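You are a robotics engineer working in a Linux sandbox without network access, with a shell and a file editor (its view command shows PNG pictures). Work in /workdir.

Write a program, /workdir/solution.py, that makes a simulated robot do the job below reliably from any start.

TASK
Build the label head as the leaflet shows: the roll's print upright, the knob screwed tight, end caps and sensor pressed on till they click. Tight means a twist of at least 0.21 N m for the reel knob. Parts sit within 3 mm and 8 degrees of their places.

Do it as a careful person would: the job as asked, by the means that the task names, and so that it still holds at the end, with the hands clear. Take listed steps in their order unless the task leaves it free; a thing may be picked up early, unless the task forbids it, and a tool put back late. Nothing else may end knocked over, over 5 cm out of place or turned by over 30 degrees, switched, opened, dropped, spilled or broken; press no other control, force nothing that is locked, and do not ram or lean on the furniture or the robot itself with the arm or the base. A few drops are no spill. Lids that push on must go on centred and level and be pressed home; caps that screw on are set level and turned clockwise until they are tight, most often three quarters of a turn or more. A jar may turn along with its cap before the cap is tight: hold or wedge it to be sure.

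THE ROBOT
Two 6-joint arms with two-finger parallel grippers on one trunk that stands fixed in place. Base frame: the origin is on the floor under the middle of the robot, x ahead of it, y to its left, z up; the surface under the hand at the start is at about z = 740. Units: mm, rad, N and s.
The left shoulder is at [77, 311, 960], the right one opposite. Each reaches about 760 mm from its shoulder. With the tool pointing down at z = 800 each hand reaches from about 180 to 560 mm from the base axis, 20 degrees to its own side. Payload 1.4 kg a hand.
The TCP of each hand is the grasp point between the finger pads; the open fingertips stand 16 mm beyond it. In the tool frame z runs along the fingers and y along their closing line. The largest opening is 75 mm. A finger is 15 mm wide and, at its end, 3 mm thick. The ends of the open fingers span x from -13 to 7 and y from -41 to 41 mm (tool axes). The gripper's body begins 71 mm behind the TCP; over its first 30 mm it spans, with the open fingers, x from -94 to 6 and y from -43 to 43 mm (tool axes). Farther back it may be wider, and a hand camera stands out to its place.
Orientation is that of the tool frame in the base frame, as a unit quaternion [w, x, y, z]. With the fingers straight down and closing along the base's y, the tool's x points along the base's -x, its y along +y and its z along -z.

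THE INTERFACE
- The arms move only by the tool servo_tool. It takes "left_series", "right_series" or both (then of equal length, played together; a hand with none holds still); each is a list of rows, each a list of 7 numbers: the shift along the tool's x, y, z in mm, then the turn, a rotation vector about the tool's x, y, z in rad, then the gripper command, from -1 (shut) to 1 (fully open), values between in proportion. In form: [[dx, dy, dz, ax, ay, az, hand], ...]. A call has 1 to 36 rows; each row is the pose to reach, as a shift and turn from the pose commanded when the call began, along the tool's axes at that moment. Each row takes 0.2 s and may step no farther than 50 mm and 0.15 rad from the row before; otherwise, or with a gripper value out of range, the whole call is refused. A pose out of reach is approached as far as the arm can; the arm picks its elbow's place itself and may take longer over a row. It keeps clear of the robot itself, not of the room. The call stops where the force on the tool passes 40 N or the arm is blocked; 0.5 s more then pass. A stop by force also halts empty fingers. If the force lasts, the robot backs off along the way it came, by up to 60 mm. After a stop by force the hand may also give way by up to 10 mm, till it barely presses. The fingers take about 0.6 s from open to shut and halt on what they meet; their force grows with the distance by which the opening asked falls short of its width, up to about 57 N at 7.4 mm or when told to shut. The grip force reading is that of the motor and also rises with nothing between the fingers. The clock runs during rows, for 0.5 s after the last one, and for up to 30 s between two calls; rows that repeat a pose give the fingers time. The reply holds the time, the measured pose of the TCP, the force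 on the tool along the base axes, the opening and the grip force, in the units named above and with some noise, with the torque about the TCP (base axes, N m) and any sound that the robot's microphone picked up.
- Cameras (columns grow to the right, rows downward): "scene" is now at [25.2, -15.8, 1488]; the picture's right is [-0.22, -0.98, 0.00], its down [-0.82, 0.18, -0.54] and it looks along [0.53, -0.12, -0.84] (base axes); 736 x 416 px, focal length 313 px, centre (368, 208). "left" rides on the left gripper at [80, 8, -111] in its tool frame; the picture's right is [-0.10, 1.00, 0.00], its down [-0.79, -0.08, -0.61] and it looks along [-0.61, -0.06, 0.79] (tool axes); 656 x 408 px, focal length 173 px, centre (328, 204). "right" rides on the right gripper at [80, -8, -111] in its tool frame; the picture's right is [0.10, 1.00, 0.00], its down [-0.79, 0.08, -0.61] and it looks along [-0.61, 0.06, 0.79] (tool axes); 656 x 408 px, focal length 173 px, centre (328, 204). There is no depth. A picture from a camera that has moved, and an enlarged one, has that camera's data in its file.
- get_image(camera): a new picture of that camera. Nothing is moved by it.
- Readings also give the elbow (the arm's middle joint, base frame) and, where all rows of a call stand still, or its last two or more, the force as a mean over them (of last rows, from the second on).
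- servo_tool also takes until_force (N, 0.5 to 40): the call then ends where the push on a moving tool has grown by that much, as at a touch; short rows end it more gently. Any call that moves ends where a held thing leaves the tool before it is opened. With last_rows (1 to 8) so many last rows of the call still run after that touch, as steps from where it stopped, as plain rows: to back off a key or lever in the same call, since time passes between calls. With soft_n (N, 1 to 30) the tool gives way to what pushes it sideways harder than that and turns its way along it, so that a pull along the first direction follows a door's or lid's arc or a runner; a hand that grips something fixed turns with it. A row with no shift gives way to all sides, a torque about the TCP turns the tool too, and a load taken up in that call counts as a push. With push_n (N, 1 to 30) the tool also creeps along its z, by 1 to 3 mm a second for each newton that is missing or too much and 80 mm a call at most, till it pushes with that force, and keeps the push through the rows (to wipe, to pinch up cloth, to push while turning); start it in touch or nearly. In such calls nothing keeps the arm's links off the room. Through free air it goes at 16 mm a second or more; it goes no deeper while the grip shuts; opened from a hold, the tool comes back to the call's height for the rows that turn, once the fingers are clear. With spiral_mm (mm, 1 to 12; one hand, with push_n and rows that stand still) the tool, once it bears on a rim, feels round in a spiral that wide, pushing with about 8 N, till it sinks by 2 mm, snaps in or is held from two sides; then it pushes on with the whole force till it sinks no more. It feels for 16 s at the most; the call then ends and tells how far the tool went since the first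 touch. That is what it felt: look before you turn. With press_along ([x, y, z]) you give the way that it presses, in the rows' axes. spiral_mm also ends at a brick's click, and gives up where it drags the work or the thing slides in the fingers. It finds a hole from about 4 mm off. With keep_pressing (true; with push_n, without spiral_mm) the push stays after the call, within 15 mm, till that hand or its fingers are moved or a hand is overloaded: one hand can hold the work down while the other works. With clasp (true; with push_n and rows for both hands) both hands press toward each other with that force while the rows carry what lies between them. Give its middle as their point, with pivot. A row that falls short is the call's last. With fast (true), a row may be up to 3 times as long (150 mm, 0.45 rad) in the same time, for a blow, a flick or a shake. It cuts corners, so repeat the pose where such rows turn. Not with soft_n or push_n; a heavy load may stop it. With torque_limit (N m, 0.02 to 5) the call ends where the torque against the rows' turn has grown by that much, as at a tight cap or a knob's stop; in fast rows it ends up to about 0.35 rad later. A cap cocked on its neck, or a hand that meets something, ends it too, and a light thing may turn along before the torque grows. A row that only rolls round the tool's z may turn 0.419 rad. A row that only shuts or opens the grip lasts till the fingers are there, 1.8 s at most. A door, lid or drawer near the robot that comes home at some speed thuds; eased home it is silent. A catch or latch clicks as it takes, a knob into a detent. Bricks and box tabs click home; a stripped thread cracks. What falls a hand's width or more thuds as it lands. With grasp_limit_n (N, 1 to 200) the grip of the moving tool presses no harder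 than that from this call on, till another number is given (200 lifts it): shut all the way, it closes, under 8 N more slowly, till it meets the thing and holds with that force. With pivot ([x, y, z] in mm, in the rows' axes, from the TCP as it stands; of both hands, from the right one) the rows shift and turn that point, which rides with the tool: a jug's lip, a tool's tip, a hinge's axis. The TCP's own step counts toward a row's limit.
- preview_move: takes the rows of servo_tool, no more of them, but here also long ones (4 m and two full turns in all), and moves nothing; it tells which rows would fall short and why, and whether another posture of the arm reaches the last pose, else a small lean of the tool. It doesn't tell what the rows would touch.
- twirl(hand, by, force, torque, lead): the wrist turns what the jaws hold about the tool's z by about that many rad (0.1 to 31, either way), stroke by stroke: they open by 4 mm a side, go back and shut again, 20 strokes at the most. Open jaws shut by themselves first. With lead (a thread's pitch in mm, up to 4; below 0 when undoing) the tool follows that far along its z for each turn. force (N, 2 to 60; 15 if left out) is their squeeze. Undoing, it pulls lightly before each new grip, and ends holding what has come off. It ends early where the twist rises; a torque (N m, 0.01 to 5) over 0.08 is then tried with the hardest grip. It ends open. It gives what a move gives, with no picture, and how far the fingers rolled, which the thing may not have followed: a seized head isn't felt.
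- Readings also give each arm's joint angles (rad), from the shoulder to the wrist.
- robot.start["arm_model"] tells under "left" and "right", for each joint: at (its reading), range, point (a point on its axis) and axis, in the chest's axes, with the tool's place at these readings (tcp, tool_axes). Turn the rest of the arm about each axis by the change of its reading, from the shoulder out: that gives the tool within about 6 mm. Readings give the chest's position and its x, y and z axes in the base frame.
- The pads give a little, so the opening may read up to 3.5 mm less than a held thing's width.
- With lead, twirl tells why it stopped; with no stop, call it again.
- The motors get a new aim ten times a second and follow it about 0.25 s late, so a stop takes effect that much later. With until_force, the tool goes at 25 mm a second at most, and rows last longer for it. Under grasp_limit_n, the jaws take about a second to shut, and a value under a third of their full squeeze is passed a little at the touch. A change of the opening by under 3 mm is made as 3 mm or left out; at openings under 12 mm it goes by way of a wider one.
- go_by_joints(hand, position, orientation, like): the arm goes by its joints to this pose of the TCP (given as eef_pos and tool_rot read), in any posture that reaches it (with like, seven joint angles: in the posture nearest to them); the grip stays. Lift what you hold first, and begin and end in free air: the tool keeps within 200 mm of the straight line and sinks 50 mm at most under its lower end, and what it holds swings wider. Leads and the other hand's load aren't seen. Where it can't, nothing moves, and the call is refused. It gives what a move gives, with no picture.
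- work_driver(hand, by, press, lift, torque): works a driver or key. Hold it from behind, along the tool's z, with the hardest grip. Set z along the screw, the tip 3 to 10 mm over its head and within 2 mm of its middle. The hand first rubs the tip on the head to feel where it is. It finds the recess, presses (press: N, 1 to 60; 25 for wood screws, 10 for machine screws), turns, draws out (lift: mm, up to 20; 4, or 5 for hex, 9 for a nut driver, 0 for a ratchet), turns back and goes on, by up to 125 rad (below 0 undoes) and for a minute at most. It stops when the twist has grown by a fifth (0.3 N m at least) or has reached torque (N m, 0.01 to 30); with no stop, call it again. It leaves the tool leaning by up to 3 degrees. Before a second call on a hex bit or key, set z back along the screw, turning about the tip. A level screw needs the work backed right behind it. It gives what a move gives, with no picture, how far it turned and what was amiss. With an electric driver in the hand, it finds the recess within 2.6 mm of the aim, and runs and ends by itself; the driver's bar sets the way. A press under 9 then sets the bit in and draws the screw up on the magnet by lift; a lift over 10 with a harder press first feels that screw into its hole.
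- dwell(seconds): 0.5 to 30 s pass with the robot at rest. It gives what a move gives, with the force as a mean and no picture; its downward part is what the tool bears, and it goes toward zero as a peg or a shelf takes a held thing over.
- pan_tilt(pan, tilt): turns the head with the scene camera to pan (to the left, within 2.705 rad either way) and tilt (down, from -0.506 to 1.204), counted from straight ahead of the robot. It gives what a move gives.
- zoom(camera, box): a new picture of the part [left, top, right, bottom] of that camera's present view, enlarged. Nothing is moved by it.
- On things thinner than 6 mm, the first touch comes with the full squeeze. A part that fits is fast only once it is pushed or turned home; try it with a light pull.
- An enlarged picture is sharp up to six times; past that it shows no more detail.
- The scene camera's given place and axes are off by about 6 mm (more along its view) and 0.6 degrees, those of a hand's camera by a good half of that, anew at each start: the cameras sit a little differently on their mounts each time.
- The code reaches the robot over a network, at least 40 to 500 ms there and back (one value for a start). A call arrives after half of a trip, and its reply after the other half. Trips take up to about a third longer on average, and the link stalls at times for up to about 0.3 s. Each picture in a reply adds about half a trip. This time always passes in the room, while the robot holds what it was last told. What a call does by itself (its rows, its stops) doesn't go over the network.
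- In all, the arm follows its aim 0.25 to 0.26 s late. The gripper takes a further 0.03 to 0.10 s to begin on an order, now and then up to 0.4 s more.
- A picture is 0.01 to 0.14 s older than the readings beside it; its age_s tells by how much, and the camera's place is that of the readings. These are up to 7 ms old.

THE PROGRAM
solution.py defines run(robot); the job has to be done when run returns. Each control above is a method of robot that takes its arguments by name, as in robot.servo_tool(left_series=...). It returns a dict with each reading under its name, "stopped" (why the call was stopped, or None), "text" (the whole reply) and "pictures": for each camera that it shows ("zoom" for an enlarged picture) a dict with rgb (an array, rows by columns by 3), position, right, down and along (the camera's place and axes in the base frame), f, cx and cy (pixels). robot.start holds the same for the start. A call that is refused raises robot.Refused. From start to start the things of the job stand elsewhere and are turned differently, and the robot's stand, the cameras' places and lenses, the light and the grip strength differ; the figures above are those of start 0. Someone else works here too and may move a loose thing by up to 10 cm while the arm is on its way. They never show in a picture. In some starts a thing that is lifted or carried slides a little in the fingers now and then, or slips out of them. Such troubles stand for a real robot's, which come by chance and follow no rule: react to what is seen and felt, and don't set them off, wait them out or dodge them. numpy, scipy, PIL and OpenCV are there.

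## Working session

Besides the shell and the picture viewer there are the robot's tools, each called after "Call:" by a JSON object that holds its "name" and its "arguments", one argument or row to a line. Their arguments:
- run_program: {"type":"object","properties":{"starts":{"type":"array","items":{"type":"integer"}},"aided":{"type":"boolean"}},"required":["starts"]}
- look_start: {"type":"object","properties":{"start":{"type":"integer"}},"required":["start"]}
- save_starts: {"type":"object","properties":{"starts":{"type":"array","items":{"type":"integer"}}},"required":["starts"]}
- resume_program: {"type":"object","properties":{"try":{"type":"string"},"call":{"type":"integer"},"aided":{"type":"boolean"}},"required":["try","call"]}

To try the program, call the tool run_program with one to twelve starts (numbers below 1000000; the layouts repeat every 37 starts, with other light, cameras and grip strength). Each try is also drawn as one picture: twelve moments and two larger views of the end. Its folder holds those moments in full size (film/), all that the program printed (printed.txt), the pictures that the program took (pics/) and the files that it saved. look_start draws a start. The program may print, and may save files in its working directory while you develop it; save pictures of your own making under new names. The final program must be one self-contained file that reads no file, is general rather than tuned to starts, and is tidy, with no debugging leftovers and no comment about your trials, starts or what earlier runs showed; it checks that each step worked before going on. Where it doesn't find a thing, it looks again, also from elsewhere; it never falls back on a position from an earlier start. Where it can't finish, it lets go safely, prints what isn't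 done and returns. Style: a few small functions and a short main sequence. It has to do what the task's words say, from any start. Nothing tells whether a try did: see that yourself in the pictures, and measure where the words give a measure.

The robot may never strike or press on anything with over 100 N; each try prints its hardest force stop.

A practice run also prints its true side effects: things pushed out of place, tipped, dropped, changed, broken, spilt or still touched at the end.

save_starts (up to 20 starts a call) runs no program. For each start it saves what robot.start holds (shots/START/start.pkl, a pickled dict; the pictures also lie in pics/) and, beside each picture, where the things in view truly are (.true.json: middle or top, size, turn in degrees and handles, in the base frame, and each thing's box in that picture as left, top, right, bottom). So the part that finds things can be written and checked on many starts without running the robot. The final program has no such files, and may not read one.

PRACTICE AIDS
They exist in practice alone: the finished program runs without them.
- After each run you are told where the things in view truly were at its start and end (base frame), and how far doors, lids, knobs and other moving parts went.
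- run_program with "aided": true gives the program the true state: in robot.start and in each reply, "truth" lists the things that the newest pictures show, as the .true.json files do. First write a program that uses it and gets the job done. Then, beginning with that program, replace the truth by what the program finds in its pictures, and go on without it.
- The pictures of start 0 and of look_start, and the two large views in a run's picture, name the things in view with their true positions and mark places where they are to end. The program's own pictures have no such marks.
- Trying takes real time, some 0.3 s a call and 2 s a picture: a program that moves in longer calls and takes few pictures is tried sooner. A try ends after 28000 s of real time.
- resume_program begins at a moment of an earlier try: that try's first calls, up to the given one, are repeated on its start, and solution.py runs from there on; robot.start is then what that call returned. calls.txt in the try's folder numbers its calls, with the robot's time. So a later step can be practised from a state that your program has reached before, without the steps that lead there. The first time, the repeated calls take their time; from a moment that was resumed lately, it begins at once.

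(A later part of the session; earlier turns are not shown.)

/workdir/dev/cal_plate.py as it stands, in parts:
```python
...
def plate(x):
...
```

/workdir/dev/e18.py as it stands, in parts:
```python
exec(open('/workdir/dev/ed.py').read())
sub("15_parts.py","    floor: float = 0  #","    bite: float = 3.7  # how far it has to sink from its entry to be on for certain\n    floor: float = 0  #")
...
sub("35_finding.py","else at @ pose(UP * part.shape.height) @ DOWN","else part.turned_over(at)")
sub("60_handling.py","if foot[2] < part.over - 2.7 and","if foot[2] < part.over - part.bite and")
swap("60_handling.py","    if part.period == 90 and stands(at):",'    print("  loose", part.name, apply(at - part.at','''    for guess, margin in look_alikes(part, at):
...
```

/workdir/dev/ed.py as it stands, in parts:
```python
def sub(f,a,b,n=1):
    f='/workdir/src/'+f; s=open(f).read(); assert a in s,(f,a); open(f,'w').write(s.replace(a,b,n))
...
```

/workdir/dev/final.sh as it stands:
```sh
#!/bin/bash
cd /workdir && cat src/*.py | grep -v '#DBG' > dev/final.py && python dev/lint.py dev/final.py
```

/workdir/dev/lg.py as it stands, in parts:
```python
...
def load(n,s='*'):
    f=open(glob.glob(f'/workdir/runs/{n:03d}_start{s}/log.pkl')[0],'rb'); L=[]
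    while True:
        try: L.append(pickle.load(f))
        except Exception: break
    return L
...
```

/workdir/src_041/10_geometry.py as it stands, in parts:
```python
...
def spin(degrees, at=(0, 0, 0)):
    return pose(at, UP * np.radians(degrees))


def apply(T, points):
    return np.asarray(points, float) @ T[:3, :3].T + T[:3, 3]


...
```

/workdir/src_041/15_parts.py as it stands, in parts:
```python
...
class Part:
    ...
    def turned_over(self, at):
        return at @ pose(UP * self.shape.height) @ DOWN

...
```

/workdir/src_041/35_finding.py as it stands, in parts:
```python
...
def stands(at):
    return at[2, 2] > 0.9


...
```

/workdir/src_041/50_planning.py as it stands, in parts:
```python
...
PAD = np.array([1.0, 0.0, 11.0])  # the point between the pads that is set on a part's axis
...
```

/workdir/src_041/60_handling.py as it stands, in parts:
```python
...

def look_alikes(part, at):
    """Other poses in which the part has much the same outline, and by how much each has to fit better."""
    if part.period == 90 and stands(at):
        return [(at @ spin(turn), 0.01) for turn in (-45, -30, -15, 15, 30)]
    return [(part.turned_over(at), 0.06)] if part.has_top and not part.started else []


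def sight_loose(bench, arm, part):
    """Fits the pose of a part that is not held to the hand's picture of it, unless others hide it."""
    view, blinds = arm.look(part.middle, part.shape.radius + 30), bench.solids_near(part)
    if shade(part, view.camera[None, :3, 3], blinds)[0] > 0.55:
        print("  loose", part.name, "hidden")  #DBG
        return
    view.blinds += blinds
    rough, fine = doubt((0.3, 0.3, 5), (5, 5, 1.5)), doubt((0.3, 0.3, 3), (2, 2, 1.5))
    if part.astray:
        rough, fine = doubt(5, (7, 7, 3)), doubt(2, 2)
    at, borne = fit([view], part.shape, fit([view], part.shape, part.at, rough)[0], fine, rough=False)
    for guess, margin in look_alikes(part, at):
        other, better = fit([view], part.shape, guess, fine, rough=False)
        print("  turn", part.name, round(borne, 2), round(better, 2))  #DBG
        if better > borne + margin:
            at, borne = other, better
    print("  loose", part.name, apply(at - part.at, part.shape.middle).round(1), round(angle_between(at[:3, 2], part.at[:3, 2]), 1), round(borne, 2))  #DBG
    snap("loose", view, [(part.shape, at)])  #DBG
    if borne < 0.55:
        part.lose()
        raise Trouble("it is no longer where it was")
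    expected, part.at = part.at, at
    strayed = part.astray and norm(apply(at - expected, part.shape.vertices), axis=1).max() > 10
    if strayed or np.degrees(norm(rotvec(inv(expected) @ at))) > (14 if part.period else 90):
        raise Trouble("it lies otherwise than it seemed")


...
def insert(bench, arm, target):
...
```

View /workdir/pics/a.png

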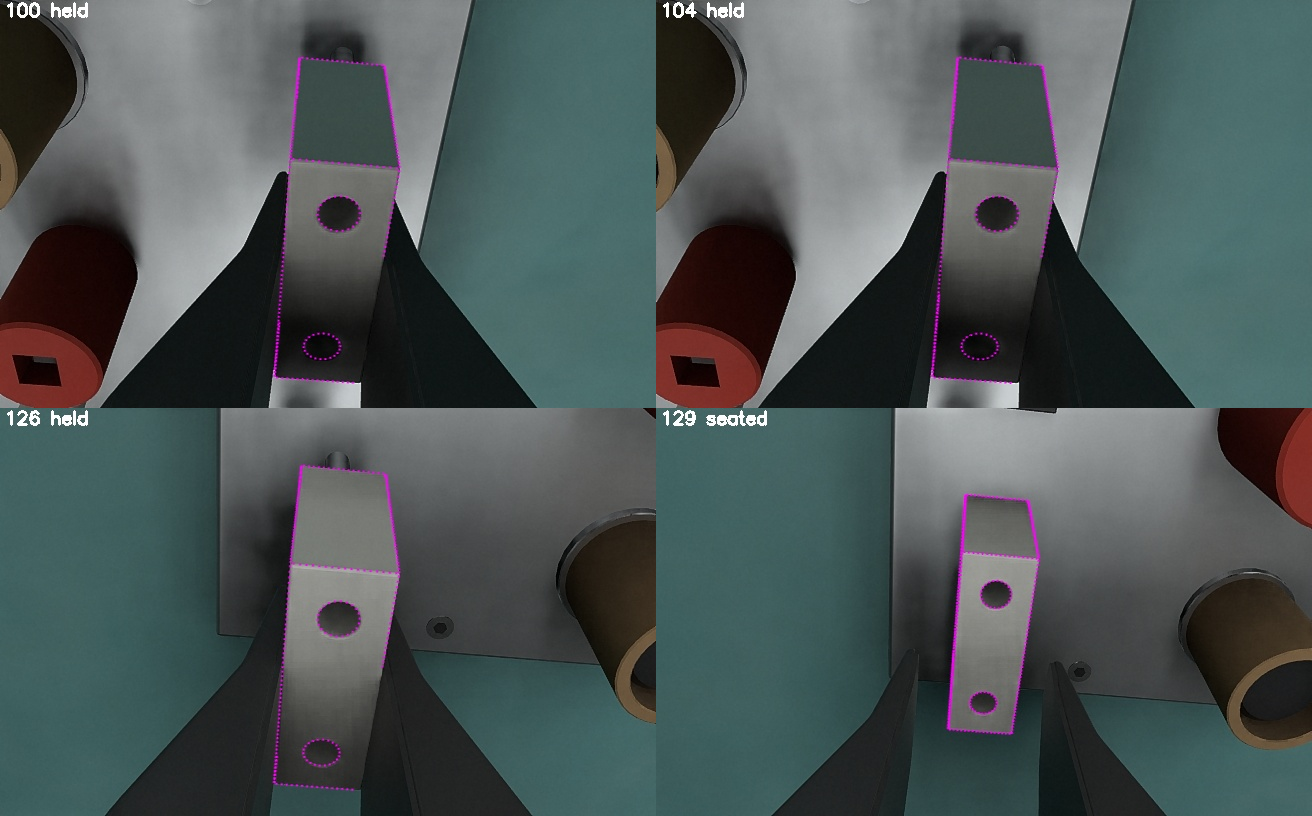

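```bash
cd /workdir && cat dev/ed.py; cat > dev/e19.py <<'EOF'
import sys; sys.path.insert(0,'/workdir/dev')
from ed import *
sub('60_handling.py','''def look_alikes(part, at):
    """Other poses in which the part has much the same outline, and by how much each has to fit better."""
    if part.period == 90 and stands(at):
        return [(at @ spin(turn), 0.01) for turn in (-45, -30, -15, 15, 30)]
    return [(part.turned_over(at), 0.06)] if part.has_top and not part.started else []
''','''def look_alikes(arm, part, at):
    """Other poses in which the part has much the same outline, and by how much each has to fit better."""
    if part.period == 90 and stands(at):
        return [(at @ spin(turn), 0.01) for turn in (-45, -30, -15, 15, 30)]
    in_full_view = norm(apply(arm.tool, PAD) - part.middle) > 30
    return [(part.turned_over(at), 0.06)] if part.has_top and in_full_view and not part.started else []
''')
sub('60_handling.py','in look_alikes(part, at):','in look_alikes(arm, part, at):')
EOF
python dev/e19.py && diff -r src src_041; dev/final.sh; grep -h "  turn gap\|  turn reel\|  turn .* cap" runs/041_start*/printed.txt | awk '{n=NF; if ($(n) > $(n-1)-0.02) print}'
```

```text
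def sub(f,a,b,n=1):
    f='/workdir/src/'+f; s=open(f).read(); assert a in s,(f,a); open(f,'w').write(s.replace(a,b,n))
def swap(f,start,end,new):
    """Replaces from `start` up to (not including) `end`; end None = to the end of the file."""
    f='/workdir/src/'+f; s=open(f).read(); i=s.index(start); j=len(s) if end is None else s.index(end,i+1)
    open(f,'w').write(s[:i]+new+s[j:])
diff -r src/60_handling.py src_041/60_handling.py
15c15
< def look_alikes(arm, part, at):
---
> def look_alikes(part, at):
19,20c19
<     in_full_view = norm(apply(arm.tool, PAD) - part.middle) > 30
<     return [(part.turned_over(at), 0.06)] if part.has_top and in_full_view and not part.started else []
---
>     return [(part.turned_over(at), 0.06)] if part.has_top and not part.started else []
34c33
<     for guess, margin in look_alikes(arm, part, at):
---
>     for guess, margin in look_alikes(part, at):
1722 lines; longer than 120: []
undefined set()
shadows in steps_to {'k'}
long fit 28
shadows in blobs {'k'}
shadows in over_table {'k'}
shadows in fingertips_on {'k'}
shadows in drag {'k'}
shadows in bear_down {'k'}
shadows in outline {'k'}
shadows in edge_distance {'k'}
726 def read_print(view, mask, part, at):
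765     return read_print(view, mask, part, at) if part.colour is YELLOW else at, borne
1699             print(f"Another try ({thing.name}): {trouble}.")
1718         print(f"Stopped: {trouble}. Not fitted: {', '.join(p.name for p in bench.parts if not p.done)}.")
  turn gap sensor 0.86 0.86
  turn gap sensor 0.77 0.76
  turn back end cap 0.82 0.8
  turn gap sensor 0.76 0.75
  turn gap sensor 0.74 0.81
  turn gap sensor 0.67 0.93
  turn gap sensor 0.67 0.78
  turn gap sensor 0.73 0.98
  turn gap sensor 0.71 0.72
  turn front end cap 0.83 0.81
  turn gap sensor 0.69 0.74
```

```bash
cd /workdir && cp dev/final.py solution.py && rm -rf src_042 && cp -r src src_042 && python -m py_compile solution.py && grep -n "DBG\|truth\|snap(\|open(\|pickle\|/workdir" solution.py; md5sum solution.py; wc -l solution.py
```

```text
6b002d78a3bc813301ae96af8f642804  solution.py
1721 solution.py
```

Call:
{"name": "run_program", "arguments": {
  "starts": [27,28,29,30,31,32,33,34,35,36]
}}

```text
start 27: the program ran to its end; ended at 1080 s after 545 calls; force stops 0; side effects: none; picture: runs/042_start27/film.png
truly, at the start (base frame, mm): label head plate middle [539.0, -26.0, 786.0], turned -81.0 degrees; reel hub middle [590.0, 305.0, 762.0], turned 146.0 degrees; narrow label roll middle [360.0, 143.0, 760.0], turned 19.0 degrees; reel disc middle [478.0, 353.0, 747.0], turned -80.0 degrees; guide roller middle [567.0, 221.0, 761.0], turned 55.0 degrees; guide roller middle [347.0, 245.0, 761.0], turned 66.0 degrees; drive roller middle [419.0, -311.0, 761.0], turned 9.0 degrees; card core middle [661.0, -286.0, 761.0], turned 165.0 degrees; peel block middle [358.0, -119.0, 761.0], turned -29.0 degrees; reel knob middle [364.0, 416.0, 748.0], turned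 -168.0 degrees; end cap middle [405.0, -228.0, 747.0], turned -41.0 degrees; end cap middle [522.0, -401.0, 747.0], turned -172.0 degrees; gap sensor middle [563.0, -268.0, 749.0], turned 67.0 degrees
truly, at the end (base frame, mm): label head plate middle [540.0, -27.0, 786.0], turned -82.0 degrees; reel hub middle [546.0, 65.0, 781.0], turned 74.0 degrees; narrow label roll middle [546.0, 65.0, 782.0], turned 93.0 degrees; reel disc middle [546.0, 65.0, 811.0], turned -152.0 degrees; guide roller middle [491.0, -4.0, 780.0], turned -49.0 degrees; guide roller middle [578.0, -9.0, 780.0], turned 24.0 degrees; drive roller middle [571.0, -67.0, 780.0], turned 8.0 degrees; card core middle [590.0, -127.0, 780.0], turned 159.0 degrees; peel block middle [509.0, -132.0, 777.0], turned 99.0 degrees; reel knob middle [546.0, 65.0, 827.0], turned 27.0 degrees; end cap middle [491.0, -3.0, 808.0], turned -99.0 degrees; end cap middle [577.0, -9.0, 808.0], turned 153.0 degrees; gap sensor middle [499.0, -63.0, 780.0], turned 98.0 degrees

start 28: the program ran to its end; ended at 1079 s after 620 calls; force stops 0; side effects: none; picture: runs/042_start28/film.png
truly, at the start (base frame, mm): label head plate middle [520.0, 91.0, 786.0], turned 91.0 degrees; reel hub middle [336.0, -13.0, 762.0], turned -32.0 degrees; narrow label roll middle [442.0, 322.0, 760.0], turned -109.0 degrees; reel disc middle [672.0, 140.0, 747.0], turned 25.0 degrees; guide roller middle [531.0, 294.0, 761.0], turned 163.0 degrees; guide roller middle [585.0, 286.0, 761.0], turned -171.0 degrees; drive roller middle [442.0, -186.0, 761.0], turned -105.0 degrees; card core middle [418.0, -123.0, 761.0], turned -129.0 degrees; peel block middle [358.0, -269.0, 761.0], turned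 107.0 degrees; reel knob middle [319.0, 207.0, 748.0], turned -141.0 degrees; end cap middle [628.0, -148.0, 747.0], turned 95.0 degrees; end cap middle [489.0, -237.0, 747.0], turned -72.0 degrees; gap sensor middle [579.0, -410.0, 749.0], turned 73.0 degrees
truly, at the end (base frame, mm): label head plate middle [520.0, 91.0, 786.0], turned 91.0 degrees; reel hub middle [501.0, 1.0, 781.0], turned -159.0 degrees; narrow label roll middle [501.0, 1.0, 782.0], turned 123.0 degrees; reel disc middle [501.0, 0.0, 811.0], turned -59.0 degrees; guide roller middle [565.0, 62.0, 780.0], turned -147.0 degrees; guide roller middle [480.0, 78.0, 780.0], turned 134.0 degrees; drive roller middle [494.0, 136.0, 780.0], turned -89.0 degrees; card core middle [482.0, 196.0, 780.0], turned 170.0 degrees; peel block middle [562.0, 192.0, 777.0], turned 91.0 degrees; reel knob middle [501.0, 1.0, 827.0], turned 110.0 degrees; end cap middle [565.0, 62.0, 808.0], turned 75.0 degrees; end cap middle [480.0, 78.0, 808.0], turned -121.0 degrees; gap sensor middle [564.0, 122.0, 780.0], turned -89.0 degrees

start 29: the program ran to its end; ended at 1232 s after 682 calls; force stops 0; side effects: none; picture: runs/042_start29/film.png
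truly, at the start (base frame, mm): label head plate middle [466.0, -98.0, 786.0], turned -174.0 degrees; reel hub middle [520.0, 75.0, 762.0], turned 109.0 degrees; narrow label roll middle [697.0, 196.0, 760.0], turned 13.0 degrees; reel disc middle [568.0, 267.0, 747.0], turned -88.0 degrees; guide roller middle [360.0, 29.0, 761.0], turned 136.0 degrees; guide roller middle [711.0, 60.0, 761.0], turned 133.0 degrees; drive roller middle [561.0, -315.0, 761.0], turned 17.0 degrees; card core middle [540.0, -424.0, 761.0], turned -105.0 degrees; peel block middle [642.0, -264.0, 761.0], turned -96.0 degrees; reel knob middle [417.0, 132.0, 748.0], turned 26.0 degrees; end cap middle [379.0, -231.0, 747.0], turned -179.0 degrees; end cap middle [627.0, -441.0, 747.0], turned 138.0 degrees; gap sensor middle [734.0, -333.0, 749.0], turned 5.0 degrees
truly, at the end (base frame, mm): label head plate middle [466.0, -98.0, 786.0], turned -174.0 degrees; reel hub middle [557.0, -108.0, 781.0], turned 43.0 degrees; narrow label roll middle [557.0, -108.0, 782.0], turned 3.0 degrees; reel disc middle [558.0, -108.0, 811.0], turned 74.0 degrees; guide roller middle [490.0, -50.0, 780.0], turned -157.0 degrees; guide roller middle [483.0, -136.0, 780.0], turned 118.0 degrees; drive roller middle [424.0, -127.0, 780.0], turned -83.0 degrees; card core middle [365.0, -145.0, 780.0], turned 119.0 degrees; peel block middle [362.0, -64.0, 777.0], turned 6.0 degrees; reel knob middle [558.0, -108.0, 827.0], turned -77.0 degrees; end cap middle [482.0, -136.0, 808.0], turned 152.0 degrees; end cap middle [491.0, -50.0, 808.0], turned 127.0 degrees; gap sensor middle [431.0, -56.0, 780.0], turned -174.0 degrees
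Another try (front guide roller): it slipped out of the fingers.
Another try (front guide roller): it lies otherwise than it seemed.

start 30: the program ran to its end; ended at 968 s after 590 calls; force stops 0; side effects: none; picture: runs/042_start30/film.png
truly, at the start (base frame, mm): label head plate middle [465.0, -75.0, 786.0], turned 86.0 degrees; reel hub middle [310.0, -122.0, 762.0], turned 88.0 degrees; narrow label roll middle [373.0, 185.0, 760.0], turned 5.0 degrees; reel disc middle [650.0, 267.0, 747.0], turned -24.0 degrees; guide roller middle [672.0, -156.0, 761.0], turned 86.0 degrees; guide roller middle [349.0, 109.0, 761.0], turned -6.0 degrees; drive roller middle [403.0, -287.0, 761.0], turned -21.0 degrees; card core middle [558.0, -322.0, 761.0], turned -96.0 degrees; peel block middle [341.0, -311.0, 761.0], turned 137.0 degrees; reel knob middle [461.0, 238.0, 748.0], turned 82.0 degrees; end cap middle [542.0, -267.0, 747.0], turned -162.0 degrees; end cap middle [537.0, -386.0, 747.0], turned 35.0 degrees; gap sensor middle [452.0, -439.0, 749.0], turned 109.0 degrees
truly, at the end (base frame, mm): label head plate middle [465.0, -75.0, 786.0], turned 86.0 degrees; reel hub middle [439.0, -163.0, 781.0], turned 137.0 degrees; narrow label roll middle [439.0, -163.0, 782.0], turned 45.0 degrees; reel disc middle [439.0, -163.0, 811.0], turned -122.0 degrees; guide roller middle [508.0, -107.0, 780.0], turned 4.0 degrees; guide roller middle [424.0, -83.0, 780.0], turned 124.0 degrees; drive roller middle [443.0, -28.0, 780.0], turned -4.0 degrees; card core middle [438.0, 33.0, 780.0], turned -62.0 degrees; peel block middle [517.0, 22.0, 777.0], turned -94.0 degrees; reel knob middle [439.0, -163.0, 827.0], turned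 144.0 degrees; end cap middle [508.0, -108.0, 808.0], turned 61.0 degrees; end cap middle [425.0, -84.0, 808.0], turned -139.0 degrees; gap sensor middle [512.0, -48.0, 780.0], turned -95.0 degrees

start 31: the program ran to its end; ended at 1117 s after 677 calls; force stops 0; side effects: none; picture: runs/042_start31/film.png
truly, at the start (base frame, mm): label head plate middle [470.0, -75.0, 786.0], turned -171.0 degrees; reel hub middle [357.0, 142.0, 762.0], turned -74.0 degrees; narrow label roll middle [559.0, 193.0, 760.0], turned 93.0 degrees; reel disc middle [603.0, 365.0, 747.0], turned -109.0 degrees; guide roller middle [505.0, 339.0, 761.0], turned -73.0 degrees; guide roller middle [607.0, 96.0, 761.0], turned -4.0 degrees; drive roller middle [479.0, -295.0, 761.0], turned 32.0 degrees; card core middle [643.0, -220.0, 761.0], turned -108.0 degrees; peel block middle [411.0, -449.0, 761.0], turned -47.0 degrees; reel knob middle [462.0, 249.0, 748.0], turned -153.0 degrees; end cap middle [704.0, 69.0, 747.0], turned 84.0 degrees; end cap middle [539.0, -382.0, 747.0], turned 117.0 degrees; gap sensor middle [369.0, -262.0, 749.0], turned 0.0 degrees
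truly, at the end (base frame, mm): label head plate middle [470.0, -75.0, 786.0], turned -171.0 degrees; reel hub middle [562.0, -81.0, 781.0], turned -133.0 degrees; narrow label roll middle [562.0, -82.0, 782.0], turned 92.0 degrees; reel disc middle [561.0, -81.0, 811.0], turned 144.0 degrees; guide roller middle [493.0, -26.0, 780.0], turned -58.0 degrees; guide roller middle [487.0, -112.0, 780.0], turned 36.0 degrees; drive roller middle [429.0, -106.0, 780.0], turned 9.0 degrees; card core middle [370.0, -127.0, 780.0], turned 171.0 degrees; peel block middle [364.0, -46.0, 777.0], turned 9.0 degrees; reel knob middle [562.0, -81.0, 827.0], turned 152.0 degrees; end cap middle [492.0, -26.0, 808.0], turned -69.0 degrees; end cap middle [488.0, -113.0, 808.0], turned -10.0 degrees; gap sensor middle [433.0, -35.0, 780.0], turned -170.0 degrees
Another try (card core): it is no longer where it was.
Another try (peel block): the plate is no longer where it was.

start 32: the program ran to its end; ended at 1019 s after 572 calls; force stops 0; side effects: none; picture: runs/042_start32/film.png
truly, at the start (base frame, mm): label head plate middle [460.0, -3.0, 786.0], turned -16.0 degrees; reel hub middle [401.0, 346.0, 762.0], turned -161.0 degrees; narrow label roll middle [365.0, 245.0, 760.0], turned 107.0 degrees; reel disc middle [486.0, 225.0, 747.0], turned -113.0 degrees; guide roller middle [508.0, 400.0, 761.0], turned 79.0 degrees; guide roller middle [519.0, -151.0, 761.0], turned 153.0 degrees; drive roller middle [426.0, -432.0, 761.0], turned -138.0 degrees; card core middle [483.0, -272.0, 761.0], turned -55.0 degrees; peel block middle [309.0, -446.0, 761.0], turned -177.0 degrees; reel knob middle [660.0, 299.0, 748.0], turned -13.0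 degrees; end cap middle [403.0, -151.0, 747.0], turned 45.0 degrees; end cap middle [449.0, -323.0, 747.0], turned -71.0 degrees; gap sensor middle [520.0, -408.0, 749.0], turned -108.0 degrees
truly, at the end (base frame, mm): label head plate middle [459.0, -1.0, 786.0], turned -16.0 degrees; reel hub middle [379.0, 43.0, 781.0], turned 162.0 degrees; narrow label roll middle [379.0, 43.0, 782.0], turned 21.0 degrees; reel disc middle [378.0, 42.0, 811.0], turned -50.0 degrees; guide roller middle [417.0, -37.0, 780.0], turned -173.0 degrees; guide roller middle [459.0, 40.0, 780.0], turned 100.0 degrees; drive roller middle [509.0, 10.0, 780.0], turned -105.0 degrees; card core middle [571.0, 4.0, 780.0], turned -97.0 degrees; peel block middle [542.0, -72.0, 777.0], turned -16.0 degrees; reel knob middle [378.0, 43.0, 827.0], turned -40.0 degrees; end cap middle [418.0, -36.0, 808.0], turned 8.0 degrees; end cap middle [458.0, 40.0, 808.0], turned -37.0 degrees; gap sensor middle [475.0, -53.0, 780.0], turned 163.0 degrees
Another try (reel disc): it slipped out of the fingers.
Another try (front guide roller): it slipped out of the fingers.

start 33: the program ran to its end; ended at 991 s after 585 calls; force stops 0; side effects: none; picture: runs/042_start33/film.png
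truly, at the start (base frame, mm): label head plate middle [531.0, -189.0, 786.0], turned 84.0 degrees; reel hub middle [417.0, 239.0, 762.0], turned -149.0 degrees; narrow label roll middle [626.0, 58.0, 760.0], turned -156.0 degrees; reel disc middle [352.0, -219.0, 747.0], turned -120.0 degrees; guide roller middle [394.0, -30.0, 761.0], turned 103.0 degrees; guide roller middle [653.0, -290.0, 761.0], turned -166.0 degrees; drive roller middle [440.0, -491.0, 761.0], turned -137.0 degrees; card core middle [378.0, -360.0, 761.0], turned -84.0 degrees; peel block middle [557.0, -433.0, 761.0], turned -82.0 degrees; reel knob middle [650.0, 149.0, 748.0], turned -57.0 degrees; end cap middle [360.0, -432.0, 747.0], turned -72.0 degrees; end cap middle [546.0, -571.0, 747.0], turned -174.0 degrees; gap sensor middle [679.0, -355.0, 749.0], turned -86.0 degrees
truly, at the end (base frame, mm): label head plate middle [530.0, -189.0, 786.0], turned 84.0 degrees; reel hub middle [501.0, -276.0, 781.0], turned 18.0 degrees; narrow label roll middle [502.0, -276.0, 782.0], turned 91.0 degrees; reel disc middle [501.0, -276.0, 811.0], turned -58.0 degrees; guide roller middle [572.0, -224.0, 780.0], turned -29.0 degrees; guide roller middle [490.0, -197.0, 780.0], turned -94.0 degrees; drive roller middle [510.0, -142.0, 780.0], turned -96.0 degrees; card core middle [506.0, -79.0, 780.0], turned -142.0 degrees; peel block middle [586.0, -94.0, 777.0], turned -95.0 degrees; reel knob middle [501.0, -276.0, 827.0], turned 52.0 degrees; end cap middle [489.0, -197.0, 808.0], turned 63.0 degrees; end cap middle [572.0, -223.0, 808.0], turned 147.0 degrees; gap sensor middle [578.0, -164.0, 780.0], turned -96.0 degrees
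Another try (reel hub): it is no longer where it was.
Another try (label roll): it slipped out of the fingers.

start 34: the program ran to its end; ended at 922 s after 475 calls; force stops 0; side effects: none; picture: runs/042_start34/film.png
truly, at the start (base frame, mm): label head plate middle [408.0, -217.0, 786.0], turned 88.0 degrees; reel hub middle [251.0, 206.0, 762.0], turned -42.0 degrees; narrow label roll middle [461.0, 286.0, 760.0], turned 110.0 degrees; reel disc middle [508.0, 98.0, 747.0], turned -114.0 degrees; guide roller middle [525.0, -149.0, 761.0], turned -44.0 degrees; guide roller middle [377.0, 2.0, 761.0], turned 105.0 degrees; drive roller middle [279.0, -106.0, 761.0], turned -153.0 degrees; card core middle [301.0, -401.0, 761.0], turned -142.0 degrees; peel block middle [494.0, -28.0, 761.0], turned 149.0 degrees; reel knob middle [303.0, -21.0, 748.0], turned 8.0 degrees; end cap middle [576.0, -241.0, 747.0], turned -122.0 degrees; end cap middle [304.0, -614.0, 747.0], turned -60.0 degrees; gap sensor middle [353.0, -525.0, 749.0], turned -42.0 degrees
truly, at the end (base frame, mm): label head plate middle [409.0, -217.0, 786.0], turned 88.0 degrees; reel hub middle [385.0, -307.0, 781.0], turned 143.0 degrees; narrow label roll middle [386.0, -307.0, 782.0], turned 99.0 degrees; reel disc middle [385.0, -307.0, 811.0], turned 108.0 degrees; guide roller middle [368.0, -227.0, 780.0], turned 110.0 degrees; guide roller middle [452.0, -249.0, 780.0], turned 97.0 degrees; drive roller middle [385.0, -172.0, 780.0], turned -3.0 degrees; card core middle [377.0, -110.0, 780.0], turned 51.0 degrees; peel block middle [458.0, -120.0, 777.0], turned 87.0 degrees; reel knob middle [385.0, -307.0, 827.0], turned -29.0 degrees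; end cap middle [452.0, -249.0, 808.0], turned 69.0 degrees; end cap middle [368.0, -228.0, 808.0], turned 72.0 degrees; gap sensor middle [455.0, -189.0, 780.0], turned -93.0 degrees

start 35: the program ran to its end; ended at 1332 s after 709 calls; force stops 0; side effects: none; picture: runs/042_start35/film.png
truly, at the start (base frame, mm): label head plate middle [470.0, 26.0, 786.0], turned 99.0 degrees; reel hub middle [313.0, 83.0, 762.0], turned 179.0 degrees; narrow label roll middle [431.0, 306.0, 760.0], turned 174.0 degrees; reel disc middle [681.0, 274.0, 747.0], turned -170.0 degrees; guide roller middle [616.0, 411.0, 761.0], turned -51.0 degrees; guide roller middle [586.0, 228.0, 761.0], turned 156.0 degrees; drive roller middle [506.0, -356.0, 761.0], turned 175.0 degrees; card core middle [339.0, -310.0, 761.0], turned -101.0 degrees; peel block middle [392.0, -250.0, 761.0], turned 105.0 degrees; reel knob middle [621.0, 117.0, 748.0], turned 169.0 degrees; end cap middle [555.0, -185.0, 747.0], turned -54.0 degrees; end cap middle [486.0, -226.0, 747.0], turned 10.0 degrees; gap sensor middle [318.0, -382.0, 749.0], turned -119.0 degrees
truly, at the end (base frame, mm): label head plate middle [469.0, 26.0, 786.0], turned 99.0 degrees; reel hub middle [463.0, -66.0, 781.0], turned 146.0 degrees; narrow label roll middle [463.0, -66.0, 782.0], turned -149.0 degrees; reel disc middle [463.0, -66.0, 811.0], turned 116.0 degrees; guide roller middle [432.0, 8.0, 780.0], turned -137.0 degrees; guide roller middle [518.0, 4.0, 780.0], turned 173.0 degrees; drive roller middle [437.0, 66.0, 780.0], turned -171.0 degrees; card core middle [416.0, 124.0, 780.0], turned 27.0 degrees; peel block middle [498.0, 132.0, 777.0], turned 99.0 degrees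; reel knob middle [464.0, -66.0, 827.0], turned -152.0 degrees; end cap middle [518.0, 3.0, 808.0], turned -15.0 degrees; end cap middle [432.0, 7.0, 808.0], turned 161.0 degrees; gap sensor middle [509.0, 62.0, 780.0], turned -80.0 degrees
Another try (reel hub): it is no longer where it was.
Another try (back guide roller): it slipped out of the fingers.

start 36: the program ran to its end; ended at 1021 s after 576 calls; force stops 0; side effects: none; picture: runs/042_start36/film.png
truly, at the start (base frame, mm): label head plate middle [495.0, -93.0, 786.0], turned -85.0 degrees; reel hub middle [583.0, 166.0, 762.0], turned 177.0 degrees; narrow label roll middle [401.0, 153.0, 760.0], turned 54.0 degrees; reel disc middle [515.0, 314.0, 747.0], turned -1.0 degrees; guide roller middle [504.0, 208.0, 761.0], turned -120.0 degrees; guide roller middle [667.0, 10.0, 761.0], turned -170.0 degrees; drive roller middle [632.0, -275.0, 761.0], turned 0.0 degrees; card core middle [319.0, -31.0, 761.0], turned -6.0 degrees; peel block middle [343.0, -362.0, 761.0], turned -24.0 degrees; reel knob middle [682.0, 183.0, 748.0], turned -40.0 degrees; end cap middle [515.0, -270.0, 747.0], turned -141.0 degrees; end cap middle [597.0, -351.0, 747.0], turned -4.0 degrees; gap sensor middle [545.0, -484.0, 749.0], turned -125.0 degrees
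truly, at the end (base frame, mm): label head plate middle [495.0, -93.0, 786.0], turned -85.0 degrees; reel hub middle [508.0, -1.0, 781.0], turned -177.0 degrees; narrow label roll middle [507.0, -1.0, 782.0], turned 7.0 degrees; reel disc middle [508.0, -1.0, 811.0], turned -136.0 degrees; guide roller middle [448.0, -66.0, 780.0], turned 121.0 degrees; guide roller middle [534.0, -78.0, 780.0], turned 177.0 degrees; drive roller middle [524.0, -136.0, 780.0], turned 95.0 degrees; card core middle [541.0, -196.0, 780.0], turned -6.0 degrees; peel block middle [460.0, -196.0, 777.0], turned 95.0 degrees; reel knob middle [508.0, -1.0, 827.0], turned -127.0 degrees; end cap middle [448.0, -67.0, 808.0], turned -117.0 degrees; end cap middle [534.0, -77.0, 808.0], turned -10.0 degrees; gap sensor middle [453.0, -126.0, 780.0], turned -86.0 degrees
Another try (label roll): it slipped out of the fingers.
```

```bash
cd /workdir && ls runs/042_start33 runs/042_start33/film; ls runs/042_start33/pics | tail -5; tail -5 runs/042_start33/calls.txt | cut -c1-400; grep -n "torque\|snap\|click\|thud" runs/042_start33/calls.txt | head -20 | cut -c1-250
```

```text
runs/042_start33:
calls.txt
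film
film.png
pics
printed.txt
solution.py

runs/042_start33/film:
00_0s.png
01_37s.png
02_88s.png
03_120s.png
04_186s.png
05_251s.png
06_366s.png
07_510s.png
08_631s.png
09_738s.png
10_913s.png
11_991s.png
617_zoom.png
632_right.json
632_right.png
633_zoom.json
633_zoom.png
581 982.5 s get_image
582 982.6 s zoom
583 983.8 s servo_tool
584 985.9 s servo_tool
585 990.9 s servo_tool
```

View /workdir/runs/042_start33/film.png

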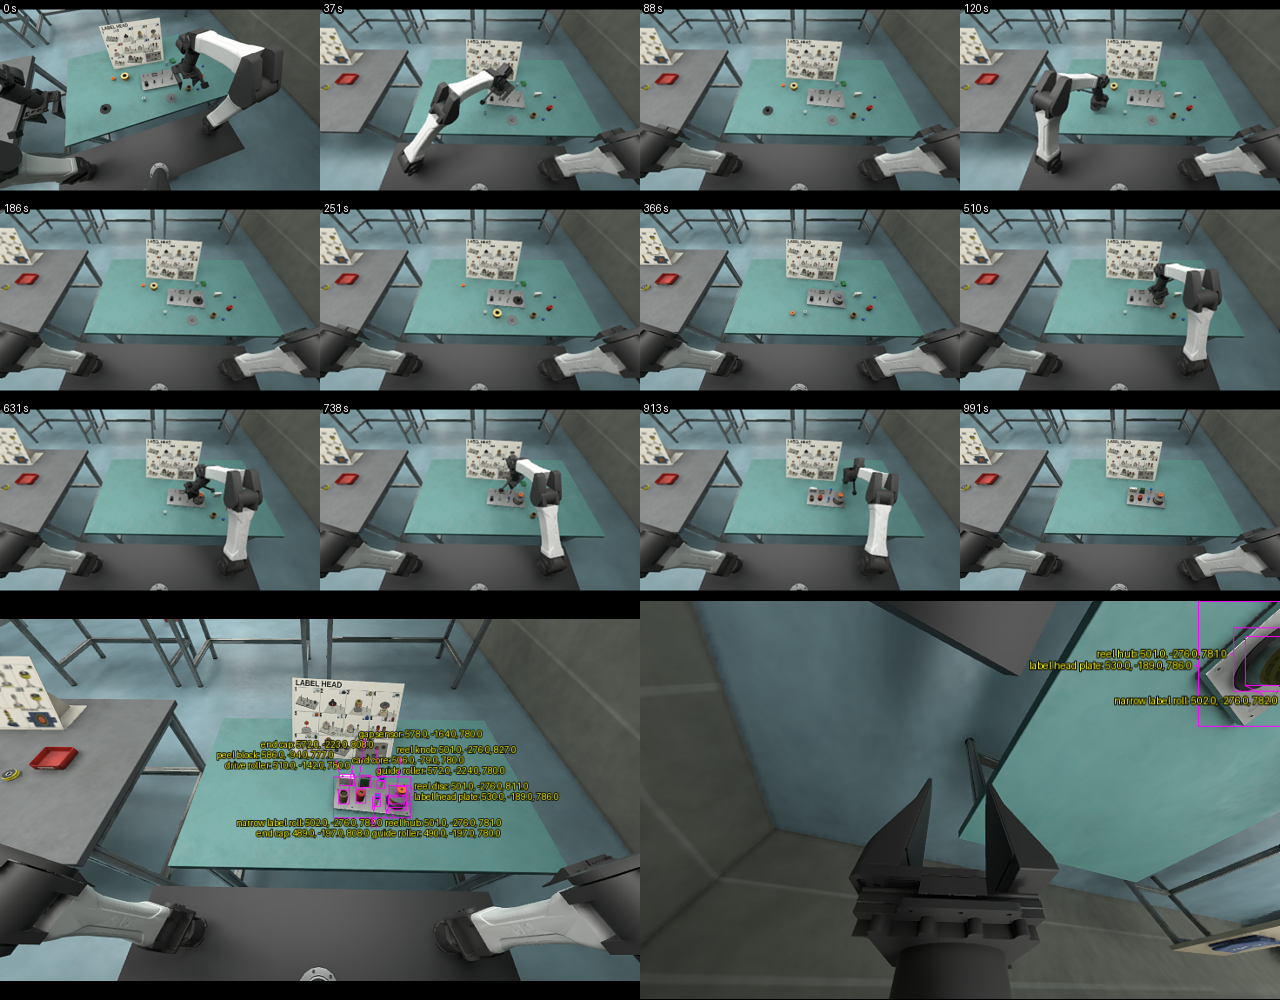

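```bash
cd /workdir && cat runs/042_start33/pics/633_zoom.json; echo; ls runs/042_start33/pics | grep -c png; ls runs/042_start33/pics | grep png | tr '\n' ' ' | cut -c1-2500; ls pics | head -50
```

```text
{"position": [466.2, -152.5, 893.4], "right": [0.0158, 0.9988, -0.0456], "down": [0.5402, 0.0299, 0.841], "along": [0.8414, -0.038, -0.539], "f": 630.6, "cx": 328.0, "cy": 324.2, "age_s": 0.025}
185
000_left.png 000_right.png 000_scene.png 007_scene.png 008_zoom.png 009_zoom.png 010_zoom.png 011_zoom.png 012_zoom.png 013_zoom.png 014_zoom.png 015_zoom.png 016_zoom.png 017_zoom.png 019_zoom.png 020_zoom.png 021_zoom.png 022_zoom.png 025_left.png 027_left.png 030_left.png 032_left.png 035_left.png 037_left.png 040_left.png 046_scene.png 047_zoom.png 050_right.png 052_right.png 055_right.png 057_right.png 060_right.png 062_right.png 065_right.png 071_scene.png 072_zoom.png 075_zoom.png 081_scene.png 082_zoom.png 083_zoom.png 086_zoom.png 090_zoom.png 092_zoom.png 096_zoom.png 108_scene.png 109_zoom.png 111_zoom.png 115_zoom.png 117_zoom.png 121_right.png 122_zoom.png 125_right.png 126_zoom.png 136_right.png 137_zoom.png 141_zoom.png 146_zoom.png 148_zoom.png 151_zoom.png 163_scene.png 164_zoom.png 166_zoom.png 169_zoom.png 172_zoom.png 180_scene.png 181_zoom.png 182_zoom.png 183_zoom.png 185_zoom.png 189_zoom.png 191_zoom.png 194_right.png 195_zoom.png 197_right.png 198_zoom.png 209_right.png 210_zoom.png 212_zoom.png 217_zoom.png 219_zoom.png 222_right.png 223_zoom.png 225_right.png 226_zoom.png 235_right.png 236_zoom.png 240_zoom.png 245_zoom.png 247_zoom.png 250_zoom.png 261_scene.png 262_zoom.png 264_zoom.png 267_zoom.png 269_zoom.png 272_right.png 273_zoom.png 278_right.png 279_zoom.png 367_right.png 368_zoom.png 370_zoom.png 373_zoom.png 375_zoom.png 378_right.png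 379_zoom.png 381_right.png 382_zoom.png 392_right.png 393_zoom.png 395_zoom.png 400_zoom.png 402_zoom.png 405_right.png 406_zoom.png 410_right.png 411_zoom.png 422_right.png 423_zoom.png 425_zoom.png 429_zoom.png 431_zoom.png 434_right.png 435_zoom.png 437_right.png 438_zoom.png 450_right.png 451_zoom.png 453_zoom.png 457_zoom.png 459_zoom.png 462_right.png 463_zoom.png 465_right.png 466_zoom.png 478_right.png 479_zoom.png 481_zoom.png 485_zoom.png 487_zoom.png 490_right.png 491_zoom.png 493_right.png 494_zoom.png 503_right.png 504_zoom.png 506_zoom.png 510_zoom.png 512_zoom.png 515_right.png 516_zoom.png 518_right.png 519_zoom.png 527_right.png 528_zoom.png 533_right.png 534_zoom.png 541_right.png 542_zoom.png 550_right.png 551_zoom.png 553_zoom.png 559_zoom.png 561_zoom.png 564_right.png 565_zoom.png 569_right.png 570_zoom.png 580_right.png 581_zoom.png 583_zoom.png 586_zoom.png 588_zoom.png 592_zoom.png 602_scene.png 603_zoom.png 605_zoom.png 608_zoom.png 610_zoom.png 613_right.png 614_zoom.png 616_right.png 617_zoom.png 632_right.png 633_zoom.png 
a.png
all0.png
all1.png
b.png
l1.png
l2.png
```

```bash
cd /workdir && cat > dev/ends42.py <<'EOF'
import numpy as np
# start: plate(x,y,yaw), hub, roll, disc, roller, roller, drive(+yaw), core, peel(+yaw), knob, cap, cap, sensor(+yaw)
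E={27:[(540,-27,-82),(546,65),(546,65),(546,65),(491,-4),(578,-9),(571,-67,8),(590,-127),(509,-132,99),(546,65),(491,-3),(577,-9),(499,-63,98)],
28:[(520,91,91),(501,1),(501,1),(501,0),(565,62),(480,78),(494,136,-89),(482,196),(562,192,91),(501,1),(565,62),(480,78),(564,122,-89)],
29:[(466,-98,-174),(557,-108),(557,-108),(558,-108),(490,-50),(483,-136),(424,-127,-83),(365,-145),(362,-64,6),(558,-108),(482,-136),(491,-50),(431,-56,-174)],
30:[(465,-75,86),(439,-163),(439,-163),(439,-163),(508,-107),(424,-83),(443,-28,-4),(438,33),(517,22,-94),(439,-163),(508,-108),(425,-84),(512,-48,-95)],
31:[(470,-75,-171),(562,-81),(562,-82),(561,-81),(493,-26),(487,-112),(429,-106,9),(370,-127),(364,-46,9),(562,-81),(492,-26),(488,-113),(433,-35,-170)],
32:[(459,-1,-16),(379,43),(379,43),(378,42),(417,-37),(459,40),(509,10,-105),(571,4),(542,-72,-16),(378,43),(418,-36),(458,40),(475,-53,163)],
33:[(530,-189,84),(501,-276),(502,-276),(501,-276),(572,-224),(490,-197),(510,-142,-96),(506,-79),(586,-94,-95),(501,-276),(489,-197),(572,-223),(578,-164,-96)],
34:[(409,-217,88),(385,-307),(386,-307),(385,-307),(368,-227),(452,-249),(385,-172,-3),(377,-110),(458,-120,87),(385,-307),(452,-249),(368,-228),(455,-189,-93)],
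35:[(469,26,99),(463,-66),(463,-66),(463,-66),(432,8),(518,4),(437,66,-171),(416,124),(498,132,99),(464,-66),(518,3),(432,7),(509,62,-80)],
36:[(495,-93,-85),(508,-1),(507,-1),(508,-1),(448,-66),(534,-78),(524,-136,95),(541,-196),(460,-196,95),(508,-1),(448,-67),(534,-77),(453,-126,-86)]}
S=[[(-90,20)]]*3+[[(-12,40),(-30,-45)]]*2+[[(45,25)],[(106,36)],[(100,-45)],[(-90,20)]]+[[(-12,40),(-30,-45)]]*2+[[(30,-45)]]
if __name__=='__main__':
  for s,(p,*parts) in E.items():
    a=np.radians(p[2]); R=np.array([[np.cos(a),np.sin(a)],[-np.sin(a),np.cos(a)]])
    d=[min(np.linalg.norm(R@(np.array(q[:2])-p[:2])-c) for c in seats) for q,seats in zip(parts,S)]
    t=[abs((parts[k][2]-p[2]+per/2)%per-per/2) for k,per in ((5,90),(7,180),(11,180))]
    print(s,'worst mm',round(max(d),1),'worst deg',max(t))
EOF
python dev/ends42.py
```

```text
27 worst mm 1.3 worst deg 1.0
28 worst mm 1.3 worst deg 0.0
29 worst mm 1.1 worst deg 1.0
30 worst mm 1.5 worst deg 1.0
31 worst mm 1.3 worst deg 1.0
32 worst mm 1.3 worst deg 1.0
33 worst mm 1.4 worst deg 1.0
34 worst mm 1.5 worst deg 1.0
35 worst mm 1.4 worst deg 1.0
36 worst mm 1.2 worst deg 1.0
```

```bash
cd /workdir && cat > dev/rolls.py <<'EOF'
import sys,glob,json,cv2,numpy as np
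sys.path.insert(0,'/workdir/dev')
from ends42 import E
tiles=[]
for s,e in E.items():
    c=np.array([*e[2],782.]); fs=sorted(glob.glob(f'/workdir/runs/042_start{s}/pics/*.png')); best=[]
    for f in fs[int(len(fs)*0.6):]:
        j=json.load(open(f[:-3]+'json')); 
        if 'position' not in j: continue
        p=np.array(j['position']); R=np.array([j['right'],j['down'],j['along']]); l=R@(c-p)
        if l[2]<30: continue
        u=l[:2]/l[2]*j['f']+(j['cx'],j['cy']); r=48*j['f']/l[2]; im=cv2.imread(f); h,w=im.shape[:2]
        if u[0]-.8*r<0 or u[1]-.7*r<0 or u[0]+.8*r>w or u[1]+.7*r>h: continue
        el=np.arcsin((p-c)[2]/np.linalg.norm(p-c))
        M=np.array([[2*r/300,0,u[0]-r],[0,2*r/300,u[1]-r]]); t=cv2.warpAffine(im,M,(300,300),flags=cv2.WARP_INVERSE_MAP|cv2.INTER_CUBIC)
        hsv=cv2.cvtColor(t,cv2.COLOR_BGR2HSV); y=((hsv[...,0]>20)&(hsv[...,0]<36)&(hsv[...,1]>110)&(hsv[...,2]>40)).mean()
        best.append((min(r,150)*np.cos(el)**2*np.sqrt(y),f,t))
    _,f,t=max(best,key=lambda b:b[0]); t=np.uint8(255*(t/255.)**0.65)
    cv2.putText(t,f'{s} {f.split("/")[-1]}',(4,16),0,.5,(255,0,255),2); tiles.append(t)
lf=max(glob.glob('/workdir/pics/l[12].png'))
while len(tiles)%5: tiles.append(0*tiles[0])
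cv2.imwrite('/workdir/pics/rolls42.png',np.vstack([np.hstack(tiles[k:k+5]) for k in range(0,len(tiles),5)]))
EOF
python dev/rolls.py
```

```text
(no output)
```

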